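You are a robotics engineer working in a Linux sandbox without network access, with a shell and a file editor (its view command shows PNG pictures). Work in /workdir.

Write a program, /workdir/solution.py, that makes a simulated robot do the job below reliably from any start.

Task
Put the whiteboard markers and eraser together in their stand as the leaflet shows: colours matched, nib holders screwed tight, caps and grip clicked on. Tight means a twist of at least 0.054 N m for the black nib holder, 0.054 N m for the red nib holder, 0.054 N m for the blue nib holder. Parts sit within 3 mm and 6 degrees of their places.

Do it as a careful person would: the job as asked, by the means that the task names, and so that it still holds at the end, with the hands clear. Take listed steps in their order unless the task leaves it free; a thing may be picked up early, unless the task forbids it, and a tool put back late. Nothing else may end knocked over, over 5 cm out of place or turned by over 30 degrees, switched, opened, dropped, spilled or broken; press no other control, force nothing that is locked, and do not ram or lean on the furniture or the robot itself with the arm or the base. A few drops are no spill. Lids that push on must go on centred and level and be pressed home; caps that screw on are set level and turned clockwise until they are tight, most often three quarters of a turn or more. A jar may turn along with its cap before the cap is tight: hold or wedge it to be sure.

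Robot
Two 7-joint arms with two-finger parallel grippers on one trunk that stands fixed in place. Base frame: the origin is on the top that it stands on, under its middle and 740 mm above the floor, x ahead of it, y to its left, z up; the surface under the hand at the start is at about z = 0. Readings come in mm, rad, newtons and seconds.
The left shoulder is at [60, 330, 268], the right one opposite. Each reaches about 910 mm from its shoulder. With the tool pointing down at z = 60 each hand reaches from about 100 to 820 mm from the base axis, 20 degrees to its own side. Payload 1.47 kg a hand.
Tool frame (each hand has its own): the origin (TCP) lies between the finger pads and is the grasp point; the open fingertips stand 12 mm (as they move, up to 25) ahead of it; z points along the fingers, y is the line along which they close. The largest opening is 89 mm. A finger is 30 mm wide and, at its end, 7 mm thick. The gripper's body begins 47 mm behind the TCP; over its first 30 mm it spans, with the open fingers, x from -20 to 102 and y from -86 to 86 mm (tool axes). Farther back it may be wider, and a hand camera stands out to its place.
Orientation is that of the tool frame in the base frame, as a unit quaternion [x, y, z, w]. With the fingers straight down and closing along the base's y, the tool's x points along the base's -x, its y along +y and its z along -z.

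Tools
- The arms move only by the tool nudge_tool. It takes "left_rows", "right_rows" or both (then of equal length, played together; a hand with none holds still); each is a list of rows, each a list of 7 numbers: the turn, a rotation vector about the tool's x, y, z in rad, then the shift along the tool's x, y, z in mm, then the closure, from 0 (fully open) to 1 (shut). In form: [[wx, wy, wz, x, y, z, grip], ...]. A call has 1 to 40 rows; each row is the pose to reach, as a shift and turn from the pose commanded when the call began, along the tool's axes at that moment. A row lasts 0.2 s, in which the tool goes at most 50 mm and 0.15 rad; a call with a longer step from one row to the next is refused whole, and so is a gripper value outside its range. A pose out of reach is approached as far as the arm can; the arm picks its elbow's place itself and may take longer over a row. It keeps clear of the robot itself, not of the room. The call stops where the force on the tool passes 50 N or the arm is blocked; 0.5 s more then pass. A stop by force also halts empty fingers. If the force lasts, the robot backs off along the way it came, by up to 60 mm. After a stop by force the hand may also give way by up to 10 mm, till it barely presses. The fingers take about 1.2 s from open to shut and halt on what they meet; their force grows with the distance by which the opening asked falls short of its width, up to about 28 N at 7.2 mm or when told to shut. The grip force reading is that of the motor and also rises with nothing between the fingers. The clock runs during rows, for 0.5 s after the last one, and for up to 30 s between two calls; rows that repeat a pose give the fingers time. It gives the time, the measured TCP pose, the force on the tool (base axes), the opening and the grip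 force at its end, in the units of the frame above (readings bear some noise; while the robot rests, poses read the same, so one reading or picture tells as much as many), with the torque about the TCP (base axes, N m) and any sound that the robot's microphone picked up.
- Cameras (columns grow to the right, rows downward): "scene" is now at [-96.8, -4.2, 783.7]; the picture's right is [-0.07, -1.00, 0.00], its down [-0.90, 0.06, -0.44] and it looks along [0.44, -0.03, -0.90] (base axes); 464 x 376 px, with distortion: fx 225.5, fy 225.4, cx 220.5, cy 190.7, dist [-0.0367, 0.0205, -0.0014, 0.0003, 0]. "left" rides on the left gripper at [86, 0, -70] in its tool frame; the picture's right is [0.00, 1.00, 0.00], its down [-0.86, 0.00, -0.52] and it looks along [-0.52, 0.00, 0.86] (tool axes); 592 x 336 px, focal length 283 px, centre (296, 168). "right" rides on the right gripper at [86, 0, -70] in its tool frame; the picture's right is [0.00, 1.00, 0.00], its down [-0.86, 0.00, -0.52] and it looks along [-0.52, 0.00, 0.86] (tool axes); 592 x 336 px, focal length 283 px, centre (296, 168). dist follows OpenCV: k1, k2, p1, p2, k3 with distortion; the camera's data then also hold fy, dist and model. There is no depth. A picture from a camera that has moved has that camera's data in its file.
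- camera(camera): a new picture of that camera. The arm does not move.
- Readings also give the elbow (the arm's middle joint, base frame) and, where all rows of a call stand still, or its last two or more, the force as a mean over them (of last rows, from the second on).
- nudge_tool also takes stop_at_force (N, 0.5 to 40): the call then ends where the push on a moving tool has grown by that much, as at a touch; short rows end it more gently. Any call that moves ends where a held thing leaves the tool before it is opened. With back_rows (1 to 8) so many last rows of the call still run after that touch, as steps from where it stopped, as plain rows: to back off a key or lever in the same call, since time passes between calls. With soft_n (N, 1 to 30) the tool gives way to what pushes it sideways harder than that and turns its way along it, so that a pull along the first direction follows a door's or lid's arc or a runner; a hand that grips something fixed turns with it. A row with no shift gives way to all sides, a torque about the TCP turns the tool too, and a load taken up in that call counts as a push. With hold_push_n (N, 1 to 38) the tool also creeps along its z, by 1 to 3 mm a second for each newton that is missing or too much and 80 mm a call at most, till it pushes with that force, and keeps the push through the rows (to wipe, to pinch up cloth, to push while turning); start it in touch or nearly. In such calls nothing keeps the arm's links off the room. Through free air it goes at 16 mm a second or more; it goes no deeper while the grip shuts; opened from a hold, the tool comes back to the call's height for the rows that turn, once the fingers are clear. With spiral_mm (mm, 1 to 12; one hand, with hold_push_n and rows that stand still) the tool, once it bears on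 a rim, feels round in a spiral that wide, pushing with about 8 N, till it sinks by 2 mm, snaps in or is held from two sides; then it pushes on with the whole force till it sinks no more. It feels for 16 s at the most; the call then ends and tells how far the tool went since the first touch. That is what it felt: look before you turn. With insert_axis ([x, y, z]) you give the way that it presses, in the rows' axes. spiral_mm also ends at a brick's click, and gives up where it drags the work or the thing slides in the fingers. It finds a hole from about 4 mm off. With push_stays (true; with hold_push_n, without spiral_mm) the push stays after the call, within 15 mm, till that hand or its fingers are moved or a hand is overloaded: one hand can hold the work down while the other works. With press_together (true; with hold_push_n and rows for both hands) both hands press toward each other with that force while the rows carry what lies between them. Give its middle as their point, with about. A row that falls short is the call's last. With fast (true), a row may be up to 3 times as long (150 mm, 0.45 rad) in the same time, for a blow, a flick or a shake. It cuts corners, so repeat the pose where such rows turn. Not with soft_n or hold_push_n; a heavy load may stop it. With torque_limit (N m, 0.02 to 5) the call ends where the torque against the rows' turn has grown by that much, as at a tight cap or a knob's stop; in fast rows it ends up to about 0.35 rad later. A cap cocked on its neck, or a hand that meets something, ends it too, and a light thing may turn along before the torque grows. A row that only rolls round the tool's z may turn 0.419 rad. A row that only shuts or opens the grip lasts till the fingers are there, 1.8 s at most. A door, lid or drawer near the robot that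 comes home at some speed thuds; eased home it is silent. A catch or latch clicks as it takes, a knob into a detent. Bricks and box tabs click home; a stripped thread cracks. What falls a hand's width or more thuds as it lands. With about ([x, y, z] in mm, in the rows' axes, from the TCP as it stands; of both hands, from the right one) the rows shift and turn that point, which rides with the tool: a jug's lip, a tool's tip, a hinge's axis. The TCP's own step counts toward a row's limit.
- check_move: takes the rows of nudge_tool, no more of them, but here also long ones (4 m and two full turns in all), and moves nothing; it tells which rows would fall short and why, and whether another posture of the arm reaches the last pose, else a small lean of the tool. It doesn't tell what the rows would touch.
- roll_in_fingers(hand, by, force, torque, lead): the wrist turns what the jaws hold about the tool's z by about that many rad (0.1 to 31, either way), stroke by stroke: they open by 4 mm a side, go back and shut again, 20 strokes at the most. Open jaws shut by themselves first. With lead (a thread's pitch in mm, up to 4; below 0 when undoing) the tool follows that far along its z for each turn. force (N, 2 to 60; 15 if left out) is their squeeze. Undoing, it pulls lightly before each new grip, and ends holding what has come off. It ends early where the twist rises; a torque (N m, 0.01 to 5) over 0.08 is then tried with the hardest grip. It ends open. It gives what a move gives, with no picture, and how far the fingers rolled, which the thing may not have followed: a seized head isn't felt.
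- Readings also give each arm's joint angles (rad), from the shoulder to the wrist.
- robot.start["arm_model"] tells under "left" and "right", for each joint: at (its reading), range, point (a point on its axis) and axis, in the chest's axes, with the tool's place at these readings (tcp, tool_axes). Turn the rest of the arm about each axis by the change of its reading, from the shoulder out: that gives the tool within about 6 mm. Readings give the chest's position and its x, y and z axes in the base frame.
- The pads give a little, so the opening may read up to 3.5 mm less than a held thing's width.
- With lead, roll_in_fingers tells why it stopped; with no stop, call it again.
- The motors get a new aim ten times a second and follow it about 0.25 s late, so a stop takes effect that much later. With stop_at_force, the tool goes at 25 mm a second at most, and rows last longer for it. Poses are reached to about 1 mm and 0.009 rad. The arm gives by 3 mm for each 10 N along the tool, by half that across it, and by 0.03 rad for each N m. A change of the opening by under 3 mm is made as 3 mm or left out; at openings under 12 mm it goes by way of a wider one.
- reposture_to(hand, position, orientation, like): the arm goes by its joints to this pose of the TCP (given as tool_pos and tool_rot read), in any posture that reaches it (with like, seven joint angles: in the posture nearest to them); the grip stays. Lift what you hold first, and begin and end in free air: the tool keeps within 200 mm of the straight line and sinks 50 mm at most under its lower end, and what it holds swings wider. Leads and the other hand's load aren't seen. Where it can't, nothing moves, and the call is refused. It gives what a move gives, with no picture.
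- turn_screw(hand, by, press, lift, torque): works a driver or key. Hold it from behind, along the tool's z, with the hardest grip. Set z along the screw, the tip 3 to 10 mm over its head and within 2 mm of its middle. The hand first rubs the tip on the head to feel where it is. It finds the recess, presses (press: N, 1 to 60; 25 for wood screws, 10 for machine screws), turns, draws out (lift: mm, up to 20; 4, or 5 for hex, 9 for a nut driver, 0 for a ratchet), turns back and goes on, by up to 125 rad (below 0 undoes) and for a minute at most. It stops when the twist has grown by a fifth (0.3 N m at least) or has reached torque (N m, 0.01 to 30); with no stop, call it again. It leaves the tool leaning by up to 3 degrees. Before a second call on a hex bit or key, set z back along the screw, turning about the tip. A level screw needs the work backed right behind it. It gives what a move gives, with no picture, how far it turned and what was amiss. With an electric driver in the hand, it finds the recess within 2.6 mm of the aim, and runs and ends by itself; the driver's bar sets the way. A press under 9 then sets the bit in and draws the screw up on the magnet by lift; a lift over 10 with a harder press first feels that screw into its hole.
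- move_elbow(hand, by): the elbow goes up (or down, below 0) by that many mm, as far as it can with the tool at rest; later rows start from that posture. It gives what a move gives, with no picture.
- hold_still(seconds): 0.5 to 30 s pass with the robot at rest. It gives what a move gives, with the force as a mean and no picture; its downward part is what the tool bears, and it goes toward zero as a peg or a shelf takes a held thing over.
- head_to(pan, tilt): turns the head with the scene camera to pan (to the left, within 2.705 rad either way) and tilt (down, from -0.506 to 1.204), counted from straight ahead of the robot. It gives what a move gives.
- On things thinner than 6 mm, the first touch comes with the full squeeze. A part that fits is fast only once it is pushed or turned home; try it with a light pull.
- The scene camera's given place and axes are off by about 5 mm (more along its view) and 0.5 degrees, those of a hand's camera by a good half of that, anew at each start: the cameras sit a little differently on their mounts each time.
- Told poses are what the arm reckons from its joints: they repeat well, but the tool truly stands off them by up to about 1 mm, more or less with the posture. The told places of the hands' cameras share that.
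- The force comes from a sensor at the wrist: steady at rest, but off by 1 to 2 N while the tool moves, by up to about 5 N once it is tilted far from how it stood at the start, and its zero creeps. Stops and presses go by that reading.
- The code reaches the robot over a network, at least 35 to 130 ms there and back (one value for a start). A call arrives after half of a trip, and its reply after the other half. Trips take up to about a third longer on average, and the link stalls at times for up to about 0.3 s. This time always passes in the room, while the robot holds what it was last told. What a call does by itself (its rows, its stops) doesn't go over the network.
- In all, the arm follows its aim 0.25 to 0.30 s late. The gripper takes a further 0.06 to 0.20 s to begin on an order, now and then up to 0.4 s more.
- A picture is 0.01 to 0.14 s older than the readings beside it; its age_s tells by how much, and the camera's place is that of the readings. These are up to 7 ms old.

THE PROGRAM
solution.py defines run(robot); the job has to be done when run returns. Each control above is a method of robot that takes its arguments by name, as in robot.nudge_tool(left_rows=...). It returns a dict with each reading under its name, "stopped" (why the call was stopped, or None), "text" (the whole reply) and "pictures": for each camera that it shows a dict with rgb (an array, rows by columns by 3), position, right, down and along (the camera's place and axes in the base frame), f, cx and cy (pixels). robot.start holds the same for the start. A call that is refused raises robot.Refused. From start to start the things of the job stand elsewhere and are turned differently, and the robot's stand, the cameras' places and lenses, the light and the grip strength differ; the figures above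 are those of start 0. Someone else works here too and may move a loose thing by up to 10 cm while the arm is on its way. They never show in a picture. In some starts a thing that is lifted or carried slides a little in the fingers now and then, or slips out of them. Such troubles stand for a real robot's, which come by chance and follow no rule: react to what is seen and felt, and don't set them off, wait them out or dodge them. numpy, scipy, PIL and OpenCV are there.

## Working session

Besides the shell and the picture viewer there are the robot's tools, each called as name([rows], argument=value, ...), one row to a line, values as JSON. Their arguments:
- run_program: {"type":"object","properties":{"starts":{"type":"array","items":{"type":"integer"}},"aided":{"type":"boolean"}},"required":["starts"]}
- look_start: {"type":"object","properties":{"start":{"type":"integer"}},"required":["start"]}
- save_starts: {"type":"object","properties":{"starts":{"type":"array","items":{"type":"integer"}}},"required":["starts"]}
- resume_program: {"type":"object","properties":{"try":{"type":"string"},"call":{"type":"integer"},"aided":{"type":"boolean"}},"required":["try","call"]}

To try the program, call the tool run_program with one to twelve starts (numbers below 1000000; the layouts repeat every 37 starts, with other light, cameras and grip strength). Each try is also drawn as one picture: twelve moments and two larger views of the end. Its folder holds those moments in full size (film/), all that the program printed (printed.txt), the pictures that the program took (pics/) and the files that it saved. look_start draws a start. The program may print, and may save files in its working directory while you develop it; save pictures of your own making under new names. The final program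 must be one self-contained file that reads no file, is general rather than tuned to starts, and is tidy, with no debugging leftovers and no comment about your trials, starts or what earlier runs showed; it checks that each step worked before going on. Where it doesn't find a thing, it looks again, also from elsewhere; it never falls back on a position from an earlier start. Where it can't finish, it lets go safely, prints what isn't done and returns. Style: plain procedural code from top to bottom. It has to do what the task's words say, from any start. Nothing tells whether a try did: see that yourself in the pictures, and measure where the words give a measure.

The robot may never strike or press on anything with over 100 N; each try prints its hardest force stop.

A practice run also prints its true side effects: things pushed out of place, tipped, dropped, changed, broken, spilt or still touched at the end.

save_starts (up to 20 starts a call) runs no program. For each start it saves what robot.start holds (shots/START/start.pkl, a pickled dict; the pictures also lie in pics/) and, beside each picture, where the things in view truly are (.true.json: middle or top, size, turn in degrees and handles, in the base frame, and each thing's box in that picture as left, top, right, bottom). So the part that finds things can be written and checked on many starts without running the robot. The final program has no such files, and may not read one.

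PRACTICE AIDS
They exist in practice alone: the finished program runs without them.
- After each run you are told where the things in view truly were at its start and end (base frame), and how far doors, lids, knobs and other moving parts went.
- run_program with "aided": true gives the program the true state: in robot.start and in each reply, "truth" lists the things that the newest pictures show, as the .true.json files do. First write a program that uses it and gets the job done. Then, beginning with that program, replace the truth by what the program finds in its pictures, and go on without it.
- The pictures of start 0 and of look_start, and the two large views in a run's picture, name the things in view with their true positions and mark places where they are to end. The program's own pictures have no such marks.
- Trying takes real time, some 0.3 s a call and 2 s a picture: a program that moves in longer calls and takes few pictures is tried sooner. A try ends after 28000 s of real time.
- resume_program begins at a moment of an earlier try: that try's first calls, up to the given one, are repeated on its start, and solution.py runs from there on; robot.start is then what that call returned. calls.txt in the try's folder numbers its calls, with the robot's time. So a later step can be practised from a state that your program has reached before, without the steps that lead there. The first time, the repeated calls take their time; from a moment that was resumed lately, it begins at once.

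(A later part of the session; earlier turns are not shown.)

```bash
cd /workdir; wc -l src/*; grep -n "=====" runs/058_start793/log.txt | head -40
```

```text
    21 src/05_debug.py
   332 src/10_geometry.py
   135 src/20_clearance.py
   229 src/30_motion.py
   365 src/40_vision.py
   448 src/45_recognition.py
   245 src/50_planning.py
   469 src/60_skills.py
    96 src/70_job.py
  2340 total
48:  46.3 ===== black barrel
65:  94.4 ===== red barrel
79: 122.6 ===== blue barrel
98: 169.5 ===== black cartridge
112: 199.7 ===== red cartridge
126: 231.4 ===== blue cartridge
140: 262.2 ===== black nib holder
205: 418.0 ===== red nib holder
288: 586.0 ===== blue nib holder
362: 739.3 ===== black cap
389: 806.1 ===== red cap
418: 876.8 ===== blue cap
445: 952.5 ===== pad
592:1578.7 ===== pad
766:2186.5 ===== grip
767:2186.5 ===== grip
768:2186.5 ===== pad
954:2798.0 ===== grip
```

```bash
cd /workdir; sed -n 1,48p runs/058_start793/log.txt | cut -c1-220; sed -n 445,600p runs/058_start793/log.txt | cut -c1-220
```

```text
   0.0 calibrate left 0.94 [ 1.37 -3.53 -2.3 ]
   0.0 calibrate right 0.91 [-1.98  1.18 -4.17]
   0.0 leaflet 0.77
   0.0 find stand spot [325.   0.  10.] doubt 1699
   9.8 picture 1 left
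   9.8 search stand 0.97 [188. -28.] [array([0.99, 1.  , 1.  ])]
   9.8 search rack 0.41 [ 360. -264.] []
   9.8 find rack spot [200.   0.  10.] doubt 1450
   9.8 find rack spot [200. -75.  10.] doubt 1439
   9.8 find rack spot [200. 200.  10.] doubt 1425
  13.0 picture 2 left
  13.0    follow stand [-0.18  1.16] 0.1 sup 1.00 agr 1.00 sight 0.52 r 317 steep 0.91
  13.0 search rack 0.98 [412. 168.] [array([0.77, 0.97, 0.94])]
  15.5 picture 3 left
  15.5    follow stand [1.08 0.34] -0.1 sup 0.98 agr 1.00 sight 0.45 r 388 steep 0.65
  15.5    follow rack [-1.64  1.15] -0.1 sup 0.74 agr 0.92 sight 1.00 r 288 steep 0.89
  15.5 find black nib holder spot [325.   0.  10.] doubt 1636
  18.1 picture 4 left
  18.1    follow stand [ 0.32 -0.59] -0.0 sup 0.98 agr 1.00 sight 0.74 r 399 steep 0.88
  18.1    follow rack [2.45 0.01] -0.1 sup 0.57 agr 0.88 sight 0.44 r 460 steep 0.78
  18.1    noted pad ['[ 0.7  0.2 -2. ]'] r 390  [-0. -0.  1.]
  18.1 find black nib holder spot [225. 250.  10.] doubt 1427
  21.1 picture 5 left
  21.1    follow stand [0.2  0.76] -0.1 sup 0.99 agr 1.00 sight 0.61 r 388 steep 0.75
  21.1    follow rack [ 0.23 -0.18] 0.2 sup 0.81 agr 0.93 sight 0.87 r 303 steep 0.97
  21.1 find black nib holder spot [ 475. -300.   10.] doubt 1255
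  33.4 picture 6 right
  33.4    follow stand [-0.52  2.07] 0.1 sup 0.99 agr 1.00 sight 0.58 r 511 steep 0.69
  33.4    noted blue nib holder ['[-13.4 -96.3   0.1]'] r 479  
  33.4    noted red cap ['[-1.1 -1.5 -0.5]'] r 393  
  33.4    noted black cap ['[-1.  -1.4 -0.5]'] r 413  
  33.4 find black nib holder spot [525. 100.  10.] doubt 1033
  33.4 find black nib holder spot [75. 75. 10.] doubt 1023
  39.0 picture 7 right
  39.0    follow stand [-1.81 -2.08] 0.3 sup 0.95 agr 0.97 sight 0.82 r 491 steep 0.59
  39.0    follow rack [-2.43  0.33] -0.6 sup 0.50 agr 1.00 sight 0.09 r 626 steep 0.47
  39.0 find black nib holder spot [ 175. -425.   10.] doubt 961
  46.3 picture 8 right
  46.3    follow stand [ 0.73 -0.22] 0.0 sup 0.98 agr 0.99 sight 0.49 r 559 steep 0.51
  46.3    hollow grip -0.36 -0.99
  46.3    noted grip ['[-0.9  0.2  0. ]'] r 319 oriented [-0. -0.  1.]
  46.3 gone blue nib holder [ 307.36 -348.22   14.79]
  46.3    noted blue nib holder ['[-1.   1.5  0.1]'] r 386  
  46.3    noted blue cap ['[-1.2  1.  -0.5]'] r 353  
  46.3    noted red nib holder ['[-0.4  0.4  0.1]'] r 359  
  46.3    noted black nib holder ['[-0.8  0.2  0.1]'] r 415  
  46.3    noted black cap ['[-0.3  1.4 -0.5]'] r 364  
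  46.3 ===== black barrel
 952.5 ===== pad
 952.5 plan pad None (0.0, np.float64(0.34), np.float64(0.73))
 968.6 picture 46 right
 968.6    follow stand [0.82 0.1 ] -0.0 sup 1.00 agr 1.00 sight 0.12 r 307 steep 0.41
 968.6    hollow pad -0.68 -0.86
 968.6    noted pad ['[ 0.1  0.5 -2. ]'] r 180 oriented [0. 0. 1.]
 976.4 gripped pad right 44.0 [-0.53  0.2   0.13] [0.2 0.9 1. ]
 978.2 picture 47 right
 978.2    follow stand [ 1.   -0.02] 0.0 sup 1.00 agr 1.00 sight 0.14 r 303 steep 0.42
1009.5 picture 48 right
1009.5    follow stand [ 0.17 -0.46] -0.5 sup 0.96 agr 0.96 sight 0.26 r 236 steep 0.54
1009.5    bare 0.000 7773.0
1017.7 laid pad [380. -10.   0.]
1017.7 plan pad None (0.0, np.float64(0.39), np.float64(0.39))
1021.0 picture 49 right
1021.0    follow stand [ 0.16 -0.89] -0.5 sup 0.97 agr 0.97 sight 0.24 r 237 steep 0.53
1021.0    hollow pad -0.89 -0.87
1021.0    noted pad ['[ 0.7  0.  -2. ]'] r 179 oriented [0. 0. 1.]
1028.2 gripped pad right 44.0 [ 0.13 -0.11  0.33] [0.3 0.5 1.3]
1030.0 picture 50 right
1030.0    follow stand [ 0.23 -1.09] -0.4 sup 0.98 agr 0.97 sight 0.26 r 236 steep 0.53
1060.8 picture 51 right
1060.8    follow stand [ 0.17 -0.3 ] -0.5 sup 0.97 agr 0.97 sight 0.25 r 240 steep 0.53
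1060.8    bare 0.000 7754.0
1069.3 laid pad [380. -10.   0.]
1069.3 plan pad None (0.0, np.float64(0.24), np.float64(0.24))
1069.3 picture 52 right
1069.3    follow stand [ 0.2  -0.96] -0.5 sup 0.96 agr 0.97 sight 0.23 r 240 steep 0.53
1069.3    hollow pad -0.84 -0.87
1069.3    noted pad ['[ 0.2  0.1 -2. ]'] r 179 oriented [0. 0. 1.]
1078.1 gripped pad right 44.0 [ 0.04  0.33 -0.17] [0.6 0.4 0.4]
1079.9 picture 53 right
1079.9    follow stand [ 0.23 -0.63] -0.5 sup 0.98 agr 0.96 sight 0.25 r 239 steep 0.53
1111.1 picture 54 right
1111.1    follow stand [0.24 0.3 ] 0.3 sup 1.00 agr 0.94 sight 0.19 r 264 steep 0.48
1111.1    bare 0.000 7787.0
1116.6       hold pad [-0.26 -0.35 -3.07] -0 w 44.0 nudge_tool
1119.7 laid pad [380. -10.   0.]
1119.7 plan pad None (0.0, np.float64(0.24), np.float64(0.24))
1123.4 picture 55 right
1123.4    follow stand [0.34 0.23] 0.3 sup 0.98 agr 0.87 sight 0.20 r 264 steep 0.48
1123.4    hollow pad -0.59 -0.87
1123.4    noted pad ['[ 0.4  0.3 -2. ]'] r 179 oriented [0. 0. 1.]
1131.1 gripped pad right 44.0 [0.33 0.21 0.73] [0.4 0.6 0.9]
1133.0 picture 56 right
1133.0    follow stand [0.36 0.13] 0.1 sup 1.00 agr 0.92 sight 0.18 r 264 steep 0.48
1164.2 picture 57 right
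1164.2    follow stand [ 0.33 -0.89] -0.5 sup 0.96 agr 0.94 sight 0.24 r 243 steep 0.52
1164.2    bare 0.000 7924.0
1170.3    bear [0. 0. 0.] [0.  0.1 0.3] [-0.2 -0.3  0.9] []
1173.4 laid pad [380. -10.   0.]
1173.4 plan pad None (0.0, np.float64(0.24), np.float64(0.24))
1177.8 picture 58 right
1177.8    follow stand [ 0.73 -0.96] -0.7 sup 0.98 agr 0.96 sight 0.21 r 243 steep 0.52
1177.8    hollow pad -0.86 -0.87
1177.8    noted pad ['[ 0.6  0.3 -2. ]'] r 180 oriented [ 0. -0.  1.]
1184.6 gripped pad right 44.0 [ 0.18 -0.55  0.43] [0.3 0.3 0.8]
1186.5 picture 59 right
1186.5    follow stand [ 0.13 -0.44] -0.5 sup 0.95 agr 0.94 sight 0.24 r 243 steep 0.52
1217.7 picture 60 right
1217.7    follow stand [-0.18 -0.66] -0.5 sup 0.96 agr 0.97 sight 0.24 r 221 steep 0.57
1217.7    bare 0.000 7892.0
1225.8 laid pad [380. -10.   0.]
1225.8 plan pad None (0.0, np.float64(0.24), np.float64(0.24))
1225.8 picture 61 right
1225.8    follow stand [ 0.29 -0.43] 0.0 sup 0.98 agr 0.97 sight 0.24 r 220 steep 0.57
1225.8    hollow pad -0.94 -0.87
1225.8    noted pad ['[-0.   0.1 -2. ]'] r 179 oriented [0. 0. 1.]
1233.8 gripped pad right 44.0 [-0.35  0.19  0.13] [0.5 0.5 0.9]
1235.7 picture 62 right
1235.7    follow stand [-0.28  0.12] 0.0 sup 0.98 agr 0.96 sight 0.24 r 220 steep 0.57
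1266.5 picture 63 right
1266.5    follow stand [-0.05  0.3 ] -0.0 sup 0.97 agr 0.96 sight 0.24 r 224 steep 0.56
1266.5    bare 0.000 8100.0
1275.0 laid pad [380. -10.   0.]
1275.0 plan pad None (0.0, np.float64(0.24), np.float64(0.24))
1277.8 picture 64 right
1277.8    follow stand [ 0.39 -0.41] 0.1 sup 0.96 agr 0.98 sight 0.27 r 225 steep 0.56
1277.8    hollow pad -0.98 -0.87
1277.8    noted pad ['[ 0.3 -0.3 -2. ]'] r 179 oriented [ 0. -0.  1.]
1283.7 gripped pad right 44.0 [ 0.44 -0.   -0.07] [0.1 0.3 1.2]
1285.5 picture 65 right
1285.5    follow stand [0.22 0.22] -0.1 sup 0.97 agr 0.97 sight 0.24 r 224 steep 0.56
1316.7 picture 66 right
1316.7    follow stand [0.05 0.27] 0.0 sup 0.97 agr 0.94 sight 0.24 r 244 steep 0.52
1316.7    bare 0.000 7935.0
1325.3 laid pad [380. -10.   0.]
1325.3 plan pad None (0.0, np.float64(0.24), np.float64(0.24))
1325.3 picture 67 right
1325.3    follow stand [-0.06  0.3 ] -0.1 sup 0.95 agr 1.00 sight 0.17 r 244 steep 0.52
1325.3    hollow pad -0.74 -0.87
1325.3    noted pad ['[-0.4 -0.5 -2. ]'] r 179 oriented [0. 0. 1.]
1335.1 gripped pad right 44.0 [-0.04 -0.44  0.33] [0.5 1.  0.4]
1337.0 picture 68 right
1337.0    follow stand [-0.06  0.14] 0.1 sup 0.93 agr 0.95 sight 0.24 r 243 steep 0.52
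1368.0 picture 69 right
1368.0    follow stand [-0.21  0.05] 0.1 sup 0.97 agr 0.97 sight 0.26 r 235 steep 0.54
1368.0    bare 0.006 8052.0
1376.2 laid pad [380. -10.   0.]
1376.2 plan pad None (0.0, np.float64(0.23), np.float64(0.23))
1378.8 picture 70 right
1378.8    follow stand [-0.09  0.21] 0.0 sup 0.97 agr 0.98 sight 0.24 r 235 steep 0.54
1378.8    hollow pad -0.83 -0.87
1378.8    noted pad ['[-0.3  0.3 -2. ]'] r 178 oriented [ 0. -0.  1.]
1386.1 gripped pad right 44.0 [0.03 0.7  0.03] [0.1 0.6 1. ]
1387.9 picture 71 right
1387.9    follow stand [-0.3   0.17] 0.0 sup 0.97 agr 0.97 sight 0.26 r 235 steep 0.54
1419.1 picture 72 right
1419.1    follow stand [0.4 0. ] -0.1 sup 0.95 agr 0.97 sight 0.17 r 252 steep 0.50
1419.1    bare 0.000 7712.0
1427.4 laid pad [380. -10.   0.]
1427.4 plan pad None (0.0, np.float64(0.23), np.float64(0.23))
1430.0 picture 73 right
1430.0    follow stand [ 0.26 -0.34] -0.5 sup 0.96 agr 0.99 sight 0.15 r 252 steep 0.50
1430.0    hollow pad -0.67 -0.87
1430.0    noted pad ['[ 0.5 -0.2 -2. ]'] r 180 oriented [0. 0. 1.]
1437.4 gripped pad right 44.0 [-0.22 -0.1   0.13] [-0.1  1.2  0.8]
1439.2 picture 74 right
1439.2    follow stand [ 0.36 -0.01] -0.2 sup 0.97 agr 0.97 sight 0.16 r 252 steep 0.50
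1470.3 picture 75 right
1470.3    follow stand [-0.16  0.42] 0.0 sup 0.97 agr 0.95 sight 0.24 r 242 steep 0.53
1470.3    bare 0.000 7921.0
1478.4 laid pad [380. -10.   0.]
1478.4 plan pad None (0.0, np.float64(0.23), np.float64(0.23))
1480.9 picture 76 right
1480.9    follow stand [ 0.04 -0.13] -0.0 sup 0.96 agr 0.96 sight 0.20 r 241 steep 0.52
1480.9    hollow pad -0.86 -0.87
1480.9    noted pad ['[ 0.3  0.4 -2. ]'] r 179 oriented [0. 0. 1.]
1488.5 gripped pad right 44.0 [-0.68 -0.31  0.03] [0.5 1.4 1.2]
1490.3 picture 77 right
1490.3    follow stand [-0.12  0.31] 0.0 sup 0.97 agr 0.96 sight 0.24 r 241 steep 0.52
1521.3 picture 78 right
1521.3    follow stand [0.19 0.05] -0.0 sup 0.99 agr 0.95 sight 0.19 r 251 steep 0.50
1521.3    bare 0.000 8083.0
1529.7 laid pad [380. -10.   0.]
1529.7 plan pad None (0.0, np.float64(0.23), np.float64(0.23))
1532.4 picture 79 right
1532.4    follow stand [ 0.19 -0.15] -0.5 sup 0.98 agr 0.96 sight 0.15 r 251 steep 0.50
1532.4    hollow pad -0.70 -0.87
1532.4    noted pad ['[ 0.   0.3 -2. ]'] r 179 oriented [0. 0. 1.]
1538.5 gripped pad right 44.0 [ 0.56 -0.3  -0.27] [0.  1.1 1.2]
1540.3 picture 80 right
1540.3    follow stand [ 0.23 -0.06] -0.0 sup 0.95 agr 0.95 sight 0.18 r 250 steep 0.50
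1540.3 picture 81 right
1540.3    follow stand [0.19 0.08] 0.0 sup 0.95 agr 0.95 sight 0.18 r 250 steep 0.50
1540.3    bare 0.000 7920.0
1578.7 laid pad [380. -10.   0.]
1578.7 ===== pad
1578.7 plan pad None (0.0, np.float64(0.24), np.float64(0.24))
1581.4 picture 82 right
1581.4    follow stand [0.33 0.17] -0.5 sup 0.97 agr 0.98 sight 0.15 r 249 steep 0.51
1581.4    hollow pad -0.66 -0.87
1581.4    noted pad ['[-0.1 -0.4 -2. ]'] r 179 oriented [0. 0. 1.]
1587.2 gripped pad right 44.0 [0.17 0.43 0.33] [0.3 1.2 0.9]
1589.0 picture 83 right
1589.0    follow stand [0.09 0.22] -0.0 sup 0.98 agr 0.89 sight 0.20 r 251 steep 0.51
```

```bash
cd /workdir; cat src/70_job.py src/60_skills.py
```

```text
# ---------------------------------------------------------------------------------------- the job

def get_bearings(robot):
    """Calibrate the hand cameras, find the table and the leaflet, then the stand and the parts; False without a table."""
    now.update({key: value for key, value in robot.start.items() if key != "pictures"})
    opening.update({hand: FULLY_OPEN for hand in HANDS})
    slots.update({colour + " " + kind: (x, y) for kind, y in RACK_ROWS.items() for colour, x in zip(COLOURS, RACK_COLUMNS)})
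    racked.extend(slots)
    for hand in HANDS:
        calibrate(prepare(hand, robot.start["pictures"][hand]))
    views = [prepare("scene", robot.start["pictures"]["scene"])]
    for pan in (0.0, -0.9, 0.9, None):
        find_table(views)
        if "table" in room:
            find_leaflet(views)
        if "leaflet" in things or pan is None:
            break
        ask(robot, "head_to", pan=pan, tilt=1.0)
        views.append(take_picture(robot, "scene"))
    if "table" not in room:
        return False
    if find(robot, []):  # from far off, the rack's two rows may be mistaken for each other
        look_from(robot, plan_view(middle_of("rack") + 40 * UP, 270, (0.2, 0.5)))
    find(robot, PARTS)
    for hand, aside in itertools.product(HANDS, (150, 300, 0)):
        if calibration[hand] < WELL_CALIBRATED:
            look_from(robot, plan_view(MIDDLE + (0, SIDE[hand] * aside, 0), 350, (0.3, 0.5), hands=[hand]))
    return True


def bring_to_seat(robot, name):
    """Fetch a part and put it in its seat; one that lies awkwardly is first moved to a free spot."""
    moves = misses = rakes = glances = 0
    for _ in range(12):
        if not find(robot, [name]) or name in seated:
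            break
        if kind_of(name) in ("cap", "pad", "grip") and abs(things[name][2, 2]) < 0.5 and glances < 2 + 2 * moves:
            tell_ends_apart(robot, name)
            if name not in things:
                glances += 1
                continue
        plan = plan_pick(name)
        note("plan", name, plan and plan[1], CHOICE[0])  # dbg
        awkward = not plan or (plan[0] > 3.2 and not moves and name not in racked)
        if awkward or (kind_of(name) == "cap" and name not in oriented and not moves):
            plan, awkward = plan_move(name), True
        by_the_nib = plan and kind_of(name) == "nib holder" and abs(plan[3][1][:3, 1] @ things[name][:3, 2]) > 0.8
        if not plan or (by_the_nib and rakes < 3) or (misses == 3 and name not in racked):
            make_room(robot, name)
            misses, rakes = 0, rakes + 1
        elif not pick_up(robot, name, plan):
            misses += 1
        else:
            sounds.clear()
            if not awkward and put_in(robot, plan[1]):
                seated.append(name)
                break
            lay_down(robot, plan[1])
            moves, misses = moves + 1, 0
    return name in seated


def fit_part(robot, name):
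    """Seat a part and make it fast; tells whether that worked."""
    fasten = {"nib holder": screw_tight, "cap": press_home, "grip": press_home}.get(kind_of(name))
    for attempt in range(5):
        if not (name in seated or bring_to_seat(robot, name)) or not find(robot, []):
            return False
        if fasten and fasten(robot, name):
            return True
        if not is_in_place(robot, name):
            note("NOT IN PLACE", name)  # dbg
            lose_track(name)
        elif not fasten:
            return True
        elif attempt % 2 and fasten is press_home:
            move_aside(robot, name)
    return False


def run(robot):
    ROBOT[0] = robot  # dbg
    if not get_bearings(robot):
        print("Nothing is done: the table was not found.")
        return
    steps = [list(parts) for _, parts in itertools.groupby(PARTS, kind_of)]
    for name in [name for parts in steps for name in 2 * parts] + PARTS:  # what fails is tried again
        if name not in done: note("=====", name)  # dbg
        if name not in done and RESTS_ON[name] in done + ["stand"] and fit_part(robot, name):
            done.append(name)
            things[name] = seat_of(name)
    left_over = [name for name in PARTS if name not in done or kind_of(name) in ("cap", "grip") and not is_in_place(robot, name)]
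    for hand in HANDS:
        stand_aside(robot, hand)
    take_picture(robot, "scene"); note("FINAL", FINAL())  # dbg
    print("Not done: " + ", ".join(left_over) if left_over else "The markers and the eraser are together in their stand.")
# ---------------------------------------------------------------------------------------- looking

def arrive(robot, plan):
    """Go to the first pose of a plan; where that fails, the plan is shunned from then on."""
    _, hand, chain, poses = plan
    if travel(robot, hand, chain) and settle(robot, hand, poses[0], 1.5):
        return True
    note("not arrived", hand, chain[0], joints_of(hand))  # dbg
    shunned.append(plan)
    return False


def arrive_by(robot, planner):
    """Plan and go, anew where the way proves shut; gives the plan that got there, or None."""
    for _ in range(3):
        plan = planner()
        if not plan or arrive(robot, plan):
            return plan
    return None


def look(robot, hand, focus=None, earlier=()):
    view = take_picture(robot, hand)
    take_stock([*earlier, view], focus)
    return view


def look_from(robot, plan, focus=None, earlier=()):
    """Carry out a plan for a view; gives the picture, or None."""
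    if plan is None:
        return None
    set_fingers(robot, plan[1], FULLY_OPEN)
    return look(robot, plan[1], focus, earlier) if arrive(robot, plan) else None


def scan(robot, names):
    """Look over the table, outward from where the things were last seen, till they are all found."""
    cells, spare = table_cells(25)
    doubt, views = 1.0 * (spare > 0), []
    for attempt in range(50):
        sought = next((name for name in names if name not in things), None)
        if not sought or len(views) == 24:
            break
        off = np.linalg.norm((cells - last_seen.get(sought, MIDDLE))[:, :2], axis=1)
        likely = np.exp(-off / (200 + 5 * len(views) ** 2)) * doubt
        candidates = np.argsort(-likely)[:300:3]
        nearness = np.exp(-np.linalg.norm(cells[candidates, None] - cells, axis=2) ** 2 / 150 ** 2)
        spot = cells[candidates[np.argmax(nearness @ likely * doubt[candidates])]]
        doubt[np.linalg.norm(cells - spot, axis=1) < 60] *= 0.3
        headings = ALL_ROUND[::2] + chance.random()
        away = 270 if sought in last_seen and len(views) < 2 else 400
        some = headings if len(views) < 6 else chance.permutation(headings)[:4]
        if attempt % 5 == 2 and sought in let_go_at and "stand" in things:  # it may have dropped on its seat
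            spot, away, some = seated_top_of(sought), 240, chance.permutation(headings)[:4]
        elif attempt % 2 and sought in glimpsed:
            spot, away = glimpsed.pop(sought), 300
        note("find", sought, "spot", spot, "doubt %.0f" % doubt.sum())  # dbg
        plan = plan_view(spot, away, (0.3, 0.65), some) or plan_view(spot, 290, (0.1, 0.5, 0.9), headings)
        view = look_from(robot, plan, earlier=views[-4:])
        if view:
            views.append(view)
            doubt[well_seen(view, cells)] *= 0.06
    return all(name in things for name in names)


def find(robot, names):
    """Make sure of the things' places; the stand and the rack come first, as the parts are told from them."""
    return scan(robot, missing_holders()) and scan(robot, names)


def is_in_place(robot, name):
    """See that a part stands in its seat: from where the nearer hand is, and in doubt from better places."""
    view, denials = look(robot, min(HANDS, key=lambda hand: distance(tool_of(hand), seat_of(name)))), 0
    for slants in ((0.65, 0.9), (0.5, 0.8), None):
        shown = is_shown(view, name, things[name]) if view and "stand" in things else None
        denials += shown is False
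        if shown or denials == 2 or slants is None or not find(robot, []):
            return shown or not denials
        view = look_from(robot, plan_view(seated_top_of(name), 210, slants, ALL_ROUND[::2] + chance.random()))


def tell_ends_apart(robot, name):
    """Look at a lying cap, or at a block on edge, from either end, till it is clear which is the lower one."""
    for slant, side in ((0.95, 0), (0.95, 0.4), (0.78, 0.55)):
        if name in oriented or name not in things:
            return
        axis = heading_of(things[name][:3, 2])
        headings = [axis + turn + offset for turn in (0, np.pi) for offset in {-side, side}]
        look_from(robot, plan_view(middle_of(name), 190, (slant,), headings, skip=[name]), name)


# --------------------------------------------------------------------------------------- handling

def grips(hand, thickness):
    return -3.5 < width_of(hand) - thickness < 2


def holds_well(hand):
    """The fingers close further when a part has slid to their edge."""
    return hand in held and width_of(hand) > girth[hand] - 1.3


def height_over(hand, pose):
    return tool_of(hand)[2, 3] - pose[2, 3]


def bear(robot, hand, unloaded, push, aim=None):
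    """Bring the tool's push to a force (base axes), in small steps that may keep it over an aim."""
    give, was_missing = 0.52, 0
    for _ in range(14):
        here, missing = tool_of(hand), push + force_on(hand) - unloaded
        if abs(missing[2]) < 2 and np.linalg.norm(missing[:2]) < 2 + (aim is not None) * abs(push[2]) / 6:
            return
        if missing[2] * was_missing < -6:  # overshot: the arm is stiff in this posture
            give = max(0.55 * give, 0.25)
        target, was_missing = here if aim is None else aim, missing[2]
        move = np.clip((target - here)[:3, 3] + 0.3 * missing, -2.5, 2.5)
        move[2] = np.clip(give * missing[2], -4.5, 6)
        nudge(robot, hand, [row(hand, np.cross(here[:3, 2], target[:3, 2]) @ here[:3, :3], move @ here[:3, :3])])
        note("   bear", push, force_on(hand) - unloaded, (tool_of(hand) - target)[:3, 3], sounds[-1:])  # dbg


def ease_off(robot, hand, unloaded, aim=None):
    bear(robot, hand, unloaded, np.zeros(3), aim)


def squeezed(name, tool):
    """The pose of a part that lay askew between the fingers, once they have turned it into line with them."""
    turn = wrap(2 * (heading_of(tool[:3, 1]) - heading_of(things[name][:3, 2])) + np.pi) / 2
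    return frame(waist_of(name)) @ spin(turn) @ frame(-waist_of(name)) @ things[name]


def pick_up(robot, name, plan):
    """Take a part as planned, after a last look at it."""
    _, hand, _, (above, tool) = plan
    believed, width = things[name], span_of(name, tool)
    set_fingers(robot, hand, width)
    if not arrive(robot, plan):
        return False
    look(robot, hand, name)
    if name not in things:
        return False
    change = things[name] @ inverse(believed)
    above, tool = change @ above, change @ tool
    if (distance(things[name], believed) > 15 or np.linalg.norm(turn_between(things[name], believed)) > 0.3
            or hand_room(tool, hand_balls(width), obstacles([name])) < -3):
        note("moved", name, believed[:3, 3], things[name][:3, 3])  # dbg
        return False
    if settle(robot, hand, above) and not glide(robot, hand, tool, 5, stop_at_force=5):
        note("touched", name, (tool_of(hand) - tool)[:3, 3], force_on(hand))  # dbg
        glide(robot, hand, shift(z=1.5) @ tool_of(hand))
    elif is_at(hand, tool, 4):
        settle(robot, hand, tool)
    if not is_at(hand, tool, 4) or np.linalg.norm((tool_of(hand) - tool)[:2, 3]) > 2.5:
        note("SHORT", name, (tool_of(hand) - tool)[:3, 3])  # dbg
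        shunned.append(plan)
        glide(robot, hand, above, 12)
        return False
    set_fingers(robot, hand, 0)
    note("gripped", name, hand, width_of(hand), (tool_of(hand) - tool)[:3, 3], force_on(hand))  # dbg
    askew = 0.15 < abs(tool[:3, 1] @ things[name][:3, 2]) < 0.985
    thinnest = STEM if askew and kind_of(name) == "nib holder" else min(thickness_of(name), width - FINGER_GAP)
    if thinnest - 3.5 < width_of(hand) < width - FINGER_GAP + 5:
        (taken_upright.add if is_upright(things[name]) else taken_upright.discard)(name)
        pose = squeezed(name, tool) if askew and width_of(hand) < thickness_of(name) + 4 else things[name]
        held[hand], girth[hand] = (name, inverse(tool) @ pose), width_of(hand)
        above = above @ inverse(tool) @ tool_of(hand)
    else:
        set_fingers(robot, hand, width)
    lose_track(name)
    let_go_at.pop(name, None)
    glide(robot, hand, above, 12)
    slide = slide_of(look(robot, hand), hand) if hand in held and name in BLOCK else 0
    if abs(slide) > 8:
        note("SLID", name, slide)  # dbg
        held[hand] = name, held[hand][1] @ shift(slide)
        lay_down(robot, hand)
    return hand in held


def rake_out(robot, name, plan):
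    """Push or roll a part to where the fingers can get round it; afterwards it has to be found anew."""
    (_, hand, _, (above, start, end)), believed = plan, middle_of(name)
    set_fingers(robot, hand, 0)
    if arrive(robot, plan) and look(robot, hand, name) and name in things and np.linalg.norm(middle_of(name) - believed) < 4:
        glide(robot, hand, start, 2.5, stop_at_force=3)
        note("rake", name, (tool_of(hand) - start)[:3, 3], force_on(hand), (end - start)[:3, 3], start[:3, 2])  # dbg
        if not is_at(hand, start, 9) or not glide(robot, hand, end @ inverse(start) @ tool_of(hand), 5, stop_at_force=7):
            shunned.append(plan)
        note("raked", name, (tool_of(hand) - end)[:3, 3], force_on(hand))  # dbg
        glide(robot, hand, above @ inverse(start) @ tool_of(hand), 12)
        lose_track(name)


def release(robot, hand, pose, way_out):
    """Open the fingers from a part that now rests at the pose, and draw them away."""
    name, _ = held.pop(hand)
    things[name], trust[name], let_go_at[name] = pose, 1, middle_of(name, pose)
    if name in BLOCK:  # it may topple, and has to be looked at again
        del trust[name]
        oriented.pop(name, None)
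    set_fingers(robot, hand, width_of(hand) + FINGER_GAP)
    glide(robot, hand, way_out, 12)


def lay_down(robot, hand):
    """Set the part in a hand down on a free spot of the table; failing that, on whatever is below it."""
    for _ in range(4):
        plan = hand in held and find(robot, []) and hand in held and plan_laying(hand)
        if plan and arrive(robot, plan) and hand in held:
            (name, grasp), (above, tool), unloaded = held[hand], plan[3], force_on(hand)
            if is_bare(look(robot, hand), middle_of(name, tool @ grasp)):
                glide(robot, hand, shift(z=20) @ tool, 8, stop_at_force=4)
                glide(robot, hand, tool, 2.5, stop_at_force=3)
            if hand in held and height_over(hand, tool) < 15:
                ease_off(robot, hand, unloaded)
                release(robot, hand, shift(z=-0.5) @ tool @ grasp, above)
                note("laid", name, things[name][:3, 3])  # dbg
                return
            glide(robot, hand, above)
            shunned.append(plan)
    if hand in held:
        (name, grasp), above = held[hand], tool_of(hand)
        note("LAST RESORT", name, above[:3, 3])  # dbg
        glide(robot, hand, shift(z=-above[2, 3]) @ above, 8, stop_at_force=3)
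        if hand in held:
            release(robot, hand, tool_of(hand) @ grasp, above)
        lose_track(name)


def move_aside(robot, name):
    """Take a part and set it down on a free spot; tells whether there was a way to take it."""
    plan = plan_move(name)
    if plan and pick_up(robot, name, plan):
        lay_down(robot, plan[1])
    return bool(plan)


def make_room(robot, name):
    """Free a part that the fingers can't get round: move its loose neighbours away, or else rake it out."""
    away = {other: gaps(np.vstack(body_of(other)), np.array(solids_of(name))).min()
            for other in PARTS if other in things and other not in [name, *seated, *racked]}
    if not any(move_aside(robot, other) for other in sorted(away, key=away.get) if away[other] < 40):
        plan = name not in racked and plan_rake(name)
        if plan:
            rake_out(robot, name, plan)
        elif not any(move_aside(robot, other) for other in sorted(away, key=away.get) if 40 <= away[other] < 90):
            lose_track(name)


def line_up(robot, hand):
    """Look at the stand and the held part, and bring the part over its seat; gives the poses of seating."""
    for _ in range(3):
        if not holds_well(hand):
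            return None
        look(robot, hand)
        if "stand" not in things:
            return None
        name, grasp = held[hand]
        turn = heading_of((inverse(seat_of(name)) @ tool_of(hand) @ grasp)[:2, 0])
        if kind_of(name) in BLOCK:
            turn = np.round(turn / np.pi) * np.pi
        poses = seating(name, seat_of(name) @ spin(turn) @ inverse(grasp))
        if not is_at(hand, poses[1], 25) or hand_room(poses[2], hand_balls(width_of(hand)), obstacles([name])) < -5:
            return None
        if is_at(hand, poses[1], 4):
            return poses
        settle(robot, hand, poses[1])
    return None


def tap_round(robot, hand, spots):
    """Press the held part lightly on what it rests on, at one spot after another; tells whether it sank."""
    sunk = tool_of(hand)[2, 3] - 1.6
    step(robot, hand, [(0, 0, -2), (0, 0, -3.5)])
    for x, y in np.diff(spots, axis=0, append=spots[:1]):
        note("   tap", "%.1f" % (tool_of(hand)[2, 3] - sunk - 1.6), tool_of(hand)[:2, 3], force_on(hand))  # dbg
        if not holds_well(hand) or tool_of(hand)[2, 3] < sunk:
            break
        step(robot, hand, [(0, 0, 5.5), (x, y, 5.5), (x, y, 5.5), (x, y, 2), (x, y, 0)])
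    return tool_of(hand)[2, 3] < sunk


def wriggle(robot, hand, unloaded):
    """Feel for a barrel's socket in a spiral, and twist the barrel where it sticks; tells whether it sank."""
    grasp, sunk = held[hand][1], tool_of(hand)[2, 3] - 7
    nudge(robot, hand, [row(hand)] * 2, hold_push_n=6, spiral_mm=4, insert_axis=(-grasp[:3, 2]).tolist())
    for turn in (0.3, -0.3, -0.3, 0.3):
        note("   tap", "%.1f" % (tool_of(hand)[2, 3] - sunk - 7), tool_of(hand)[:2, 3], force_on(hand))  # dbg
        if not holds_well(hand) or tool_of(hand)[2, 3] < sunk:
            break
        bear(robot, hand, unloaded, -5 * UP)
        nudge(robot, hand, [row(hand, turn * k / 3 * grasp[:3, 2]) for k in (1, 2, 3)], about=grasp[:3, 3].tolist())
    return tool_of(hand)[2, 3] < sunk


def level_shift(tool, across, along):
    return shift(*(across * np.cross(tool[:3, 1], UP) + along * tool[:3, 1]))


def feel_slide(robot, hand, above, name):
    """Touch the held part on the rim of its seat; gives how much lower it hangs in the fingers than was thought."""
    balls, solids = hand_balls(width_of(hand)), obstacles([RESTS_ON[name]])
    starts = [level_shift(above, *side * np.array(ON_RIM[kind_of(name)])) @ above for side in (1, -1)]
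    start = max(starts, key=lambda pose: hand_room(shift(z=-WAITS_ABOVE) @ pose, balls, solids))
    settle(robot, hand, start, stop_at_force=5)
    touched = not glide(robot, hand, shift(z=-WAITS_ABOVE - 5.5) @ start, 2.5, stop_at_force=3.5)
    slide = height_over(hand, start) + WAITS_ABOVE
    note("felt", touched, "%.1f" % slide, force_on(hand))  # dbg
    glide(robot, hand, start)
    return slide if touched else 0


def lower_into_seat(robot, hand, let_go, entrance):
    """Lower the held part till it rests, feeling for the way in where it meets a rim; tells whether it is in."""
    kind, unloaded = kind_of(held[hand][0]), force_on(hand)
    hangs = kind == "cartridge"
    for _ in range(6):
        lowest = shift(z=-height_over(hand, let_go) - (0 if hangs else 5)) @ tool_of(hand)
        rests = not glide(robot, hand, lowest, 2.5, stop_at_force=3.5) or (force_on(hand) - unloaded)[2] > 1.5
        height = height_over(hand, let_go)
        deep = height < SEATED_WITHIN[kind] or "snap" in sounds
        note("down", kind, rests, (tool_of(hand) - let_go)[:3, 3], force_on(hand) - unloaded, width_of(hand))  # dbg
        astray = height > entrance + 12 or (hangs and height < entrance - 4.5)  # a cartridge that low is beside the barrel
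        if not holds_well(hand) or not rests or astray or (deep and kind != "nib holder"):
            break
        if kind == "barrel":
            sank = wriggle(robot, hand, unloaded)
        else:
            spread = TAP_SPREAD[kind] * (1 if height > entrance - 8 else 0.5)
            sank = tap_round(robot, hand, THREAD_TAPS[:6 if height < 0.7 else None] if deep else RIM_TAPS * spread)
        ease_off(robot, hand, unloaded)
        if not sank:
            break
    ease_off(robot, hand, unloaded)
    if kind == "nib holder":  # one that sinks nowhere has caught its thread, and would draw the barrel out with it
        return hand in held and rests and (deep or holds_well(hand) and height < entrance + 3)
    return holds_well(hand) and deep and (rests or hangs)


def put_in(robot, hand):
    """Bring the held part into its seat and let it go there."""
    name, grasp = held[hand]
    kind = kind_of(name)
    plan = arrive_by(robot, lambda: holds_well(hand) and plan_seating(hand, name, grasp))
    if not plan or not holds_well(hand) or not settle(robot, hand, plan[3][1], stop_at_force=5):
        return False
    for attempt, offset in enumerate((0, 4.5, -4.5)):
        poses = line_up(robot, hand)
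        if not poses:
            break
        high, above, let_go = (level_shift(pose, offset, 0) @ pose for pose in poses)
        entrance = (above - let_go)[2, 3] - WAITS_ABOVE
        if kind in ON_RIM:
            let_go = shift(z=feel_slide(robot, hand, above, name)) @ let_go
        if settle(robot, hand, above, stop_at_force=5) and holds_well(hand) and lower_into_seat(robot, hand, let_go, entrance):
            release(robot, hand, waiting_pose_of(name), high)
            return True
        upside_down = kind == "cap" and attempt and height_over(hand, let_go) > 20
        settle(robot, hand, shift(z=-height_over(hand, above)) @ tool_of(hand))
        if hand in held and upside_down:
            held[hand], oriented[name] = (name, end_for_end(name, grasp)), 0
            taken_upright.discard(name)
            break
    glide(robot, hand, shift(z=-height_over(hand, plan[3][0])) @ tool_of(hand))
    return False


def over_seat(robot, name, plan, width):
    """Go above a part that waits in its seat and look again; gives the plan's poses, brought up to date."""
    if plan is None:
        return None
    planned = seat_of(name)
    set_fingers(robot, plan[1], max(width, 40))
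    if not arrive(robot, plan):
        return None
    view = look(robot, plan[1])
    if "stand" not in things or distance(seat_of(name), planned) > 12 or is_shown(view, name, things[name]) is False:
        return None
    set_fingers(robot, plan[1], width)
    poses = [seat_of(name) @ inverse(planned) @ pose for pose in plan[3]]
    return poses if settle(robot, plan[1], poses[0]) else None


def twist(robot, hand, angle, **options):
    count = int(abs(angle) / 0.4) + 1
    nudge(robot, hand, [row(hand, (0, 0, angle * k / count)) for k in range(1, count + 1)], **options)


def screw_tight(robot, name):
    """Run a nib holder down under a light push, then twist it home."""
    plan = plan_strokes(name)
    poses = over_seat(robot, name, plan, STEM + FINGER_GAP)
    if not poses:
        return False
    hand, start, stroke = plan[1], poses[1], sum(turn_between(a, b)[2] for a, b in zip(poses, poses[1:]))
    turned, hard_turn, tight = 0.0, 0.0, False
    while not tight and stroke > 0.4 and turned < 2.5 * RUN_DOWN and hard_turn < min(4 * stroke + 2, 14):
        aim = shift(z=max(RESTS_HIGH["nib holder"] + 2.5 - turned * PITCH / (2 * np.pi), 2)) @ start
        if not settle(robot, hand, aim, **({} if turned else {"stop_at_force": 5})):
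            if now["stopped"]:
                break
            start, stroke = start @ spin(0.15), stroke - 0.15  # the arm falls short of the stroke's start
            continue
        unloaded = force_on(hand)
        set_fingers(robot, hand, 0)
        note("stroke", name, hand, "%.1f of %.1f" % (turned, stroke), width_of(hand), force_on(hand) - unloaded, joints_of(hand), TWIST(name))  # dbg
        if not STEM - 3.5 < width_of(hand) < thickness_of(name) + 2:
            break
        if turned < RUN_DOWN or not grips(hand, STEM):
            twist(robot, hand, stroke, hold_push_n=6 if turned < RUN_DOWN else 14)
            note("   turned", (tool_of(hand) - poses[1])[:3, 3], force_on(hand) - unloaded, now[hand + "_moment"])  # dbg
        else:
            hard_turn += stroke
            tight = twist_home(robot, hand, aim, unloaded, stroke)
        made = wrap(heading_of(aim[:2, 0]) - heading_of(tool_of(hand)[:2, 0]), -0.5)
        turned, stroke = turned + made, stroke if made > stroke - 0.2 else made - 0.15
        ease_off(robot, hand, unloaded, aim)
        set_fingers(robot, hand, STEM + FINGER_GAP)
        if not tight:
            twist(robot, hand, -made)
    if not tight:
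        shunned.append(plan)
    note("screwed", name, tight, TWIST(name))  # dbg
    set_fingers(robot, hand, STEM + FINGER_GAP)
    glide(robot, hand, shift(z=50) @ tool_of(hand), 12)
    return tight


def twist_home(robot, hand, aim, unloaded, stroke):
    """One stroke with the barrel wedged in its socket; tells whether the twist rose well past tight.

    The push goes down and along the stand, toward its middle, where it can neither slide nor tip it.
    """
    slack, steps, high_readings = now[hand + "_moment"][2], max(int(stroke / 0.3), 6), 0
    bear(robot, hand, unloaded, -30 * UP, aim)
    for count in range(steps):
        bear(robot, hand, unloaded, min(6 + 0.5 * count, 10) * things["stand"][:3, 0] - 32 * UP)
        twist(robot, hand, stroke / steps)
        high_readings += count > 0 and now[hand + "_moment"][2] - slack > 1.35 * TIGHT
        note("   hard", (tool_of(hand) - aim)[:3, 3], force_on(hand) - unloaded, now[hand + "_moment"], slack, TWIST(seated[-1]))  # dbg
        if high_readings == 2:
            break
    bear(robot, hand, unloaded, -30 * UP)
    return high_readings == 2


def press_home(robot, name):
    """Press on a cap or the grip with shut fingers till it snaps on."""
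    plan = plan_press(name)
    poses = over_seat(robot, name, plan, 0)
    if not poses:
        return False
    hand, (above, tool) = plan[1], poses
    unloaded = force_on(hand)
    if glide(robot, hand, shift(z=10) @ tool, 5, stop_at_force=4):
        glide(robot, hand, shift(z=-4) @ tool, 1.5, stop_at_force=3)
    aim = tool_of(hand)
    note("press", name, (aim - tool)[:3, 3], force_on(hand) - unloaded)  # dbg
    if -2.5 < height_over(hand, tool) < 5:
        for force in (10, 16, 22, 28, 33, 37, 41, 44):
            bear(robot, hand, unloaded, -force * UP, aim)
            if "snap" in sounds and force > 25:
                break
    ease_off(robot, hand, unloaded, aim)
    glide(robot, hand, above, 12)
    return "snap" in sounds
```

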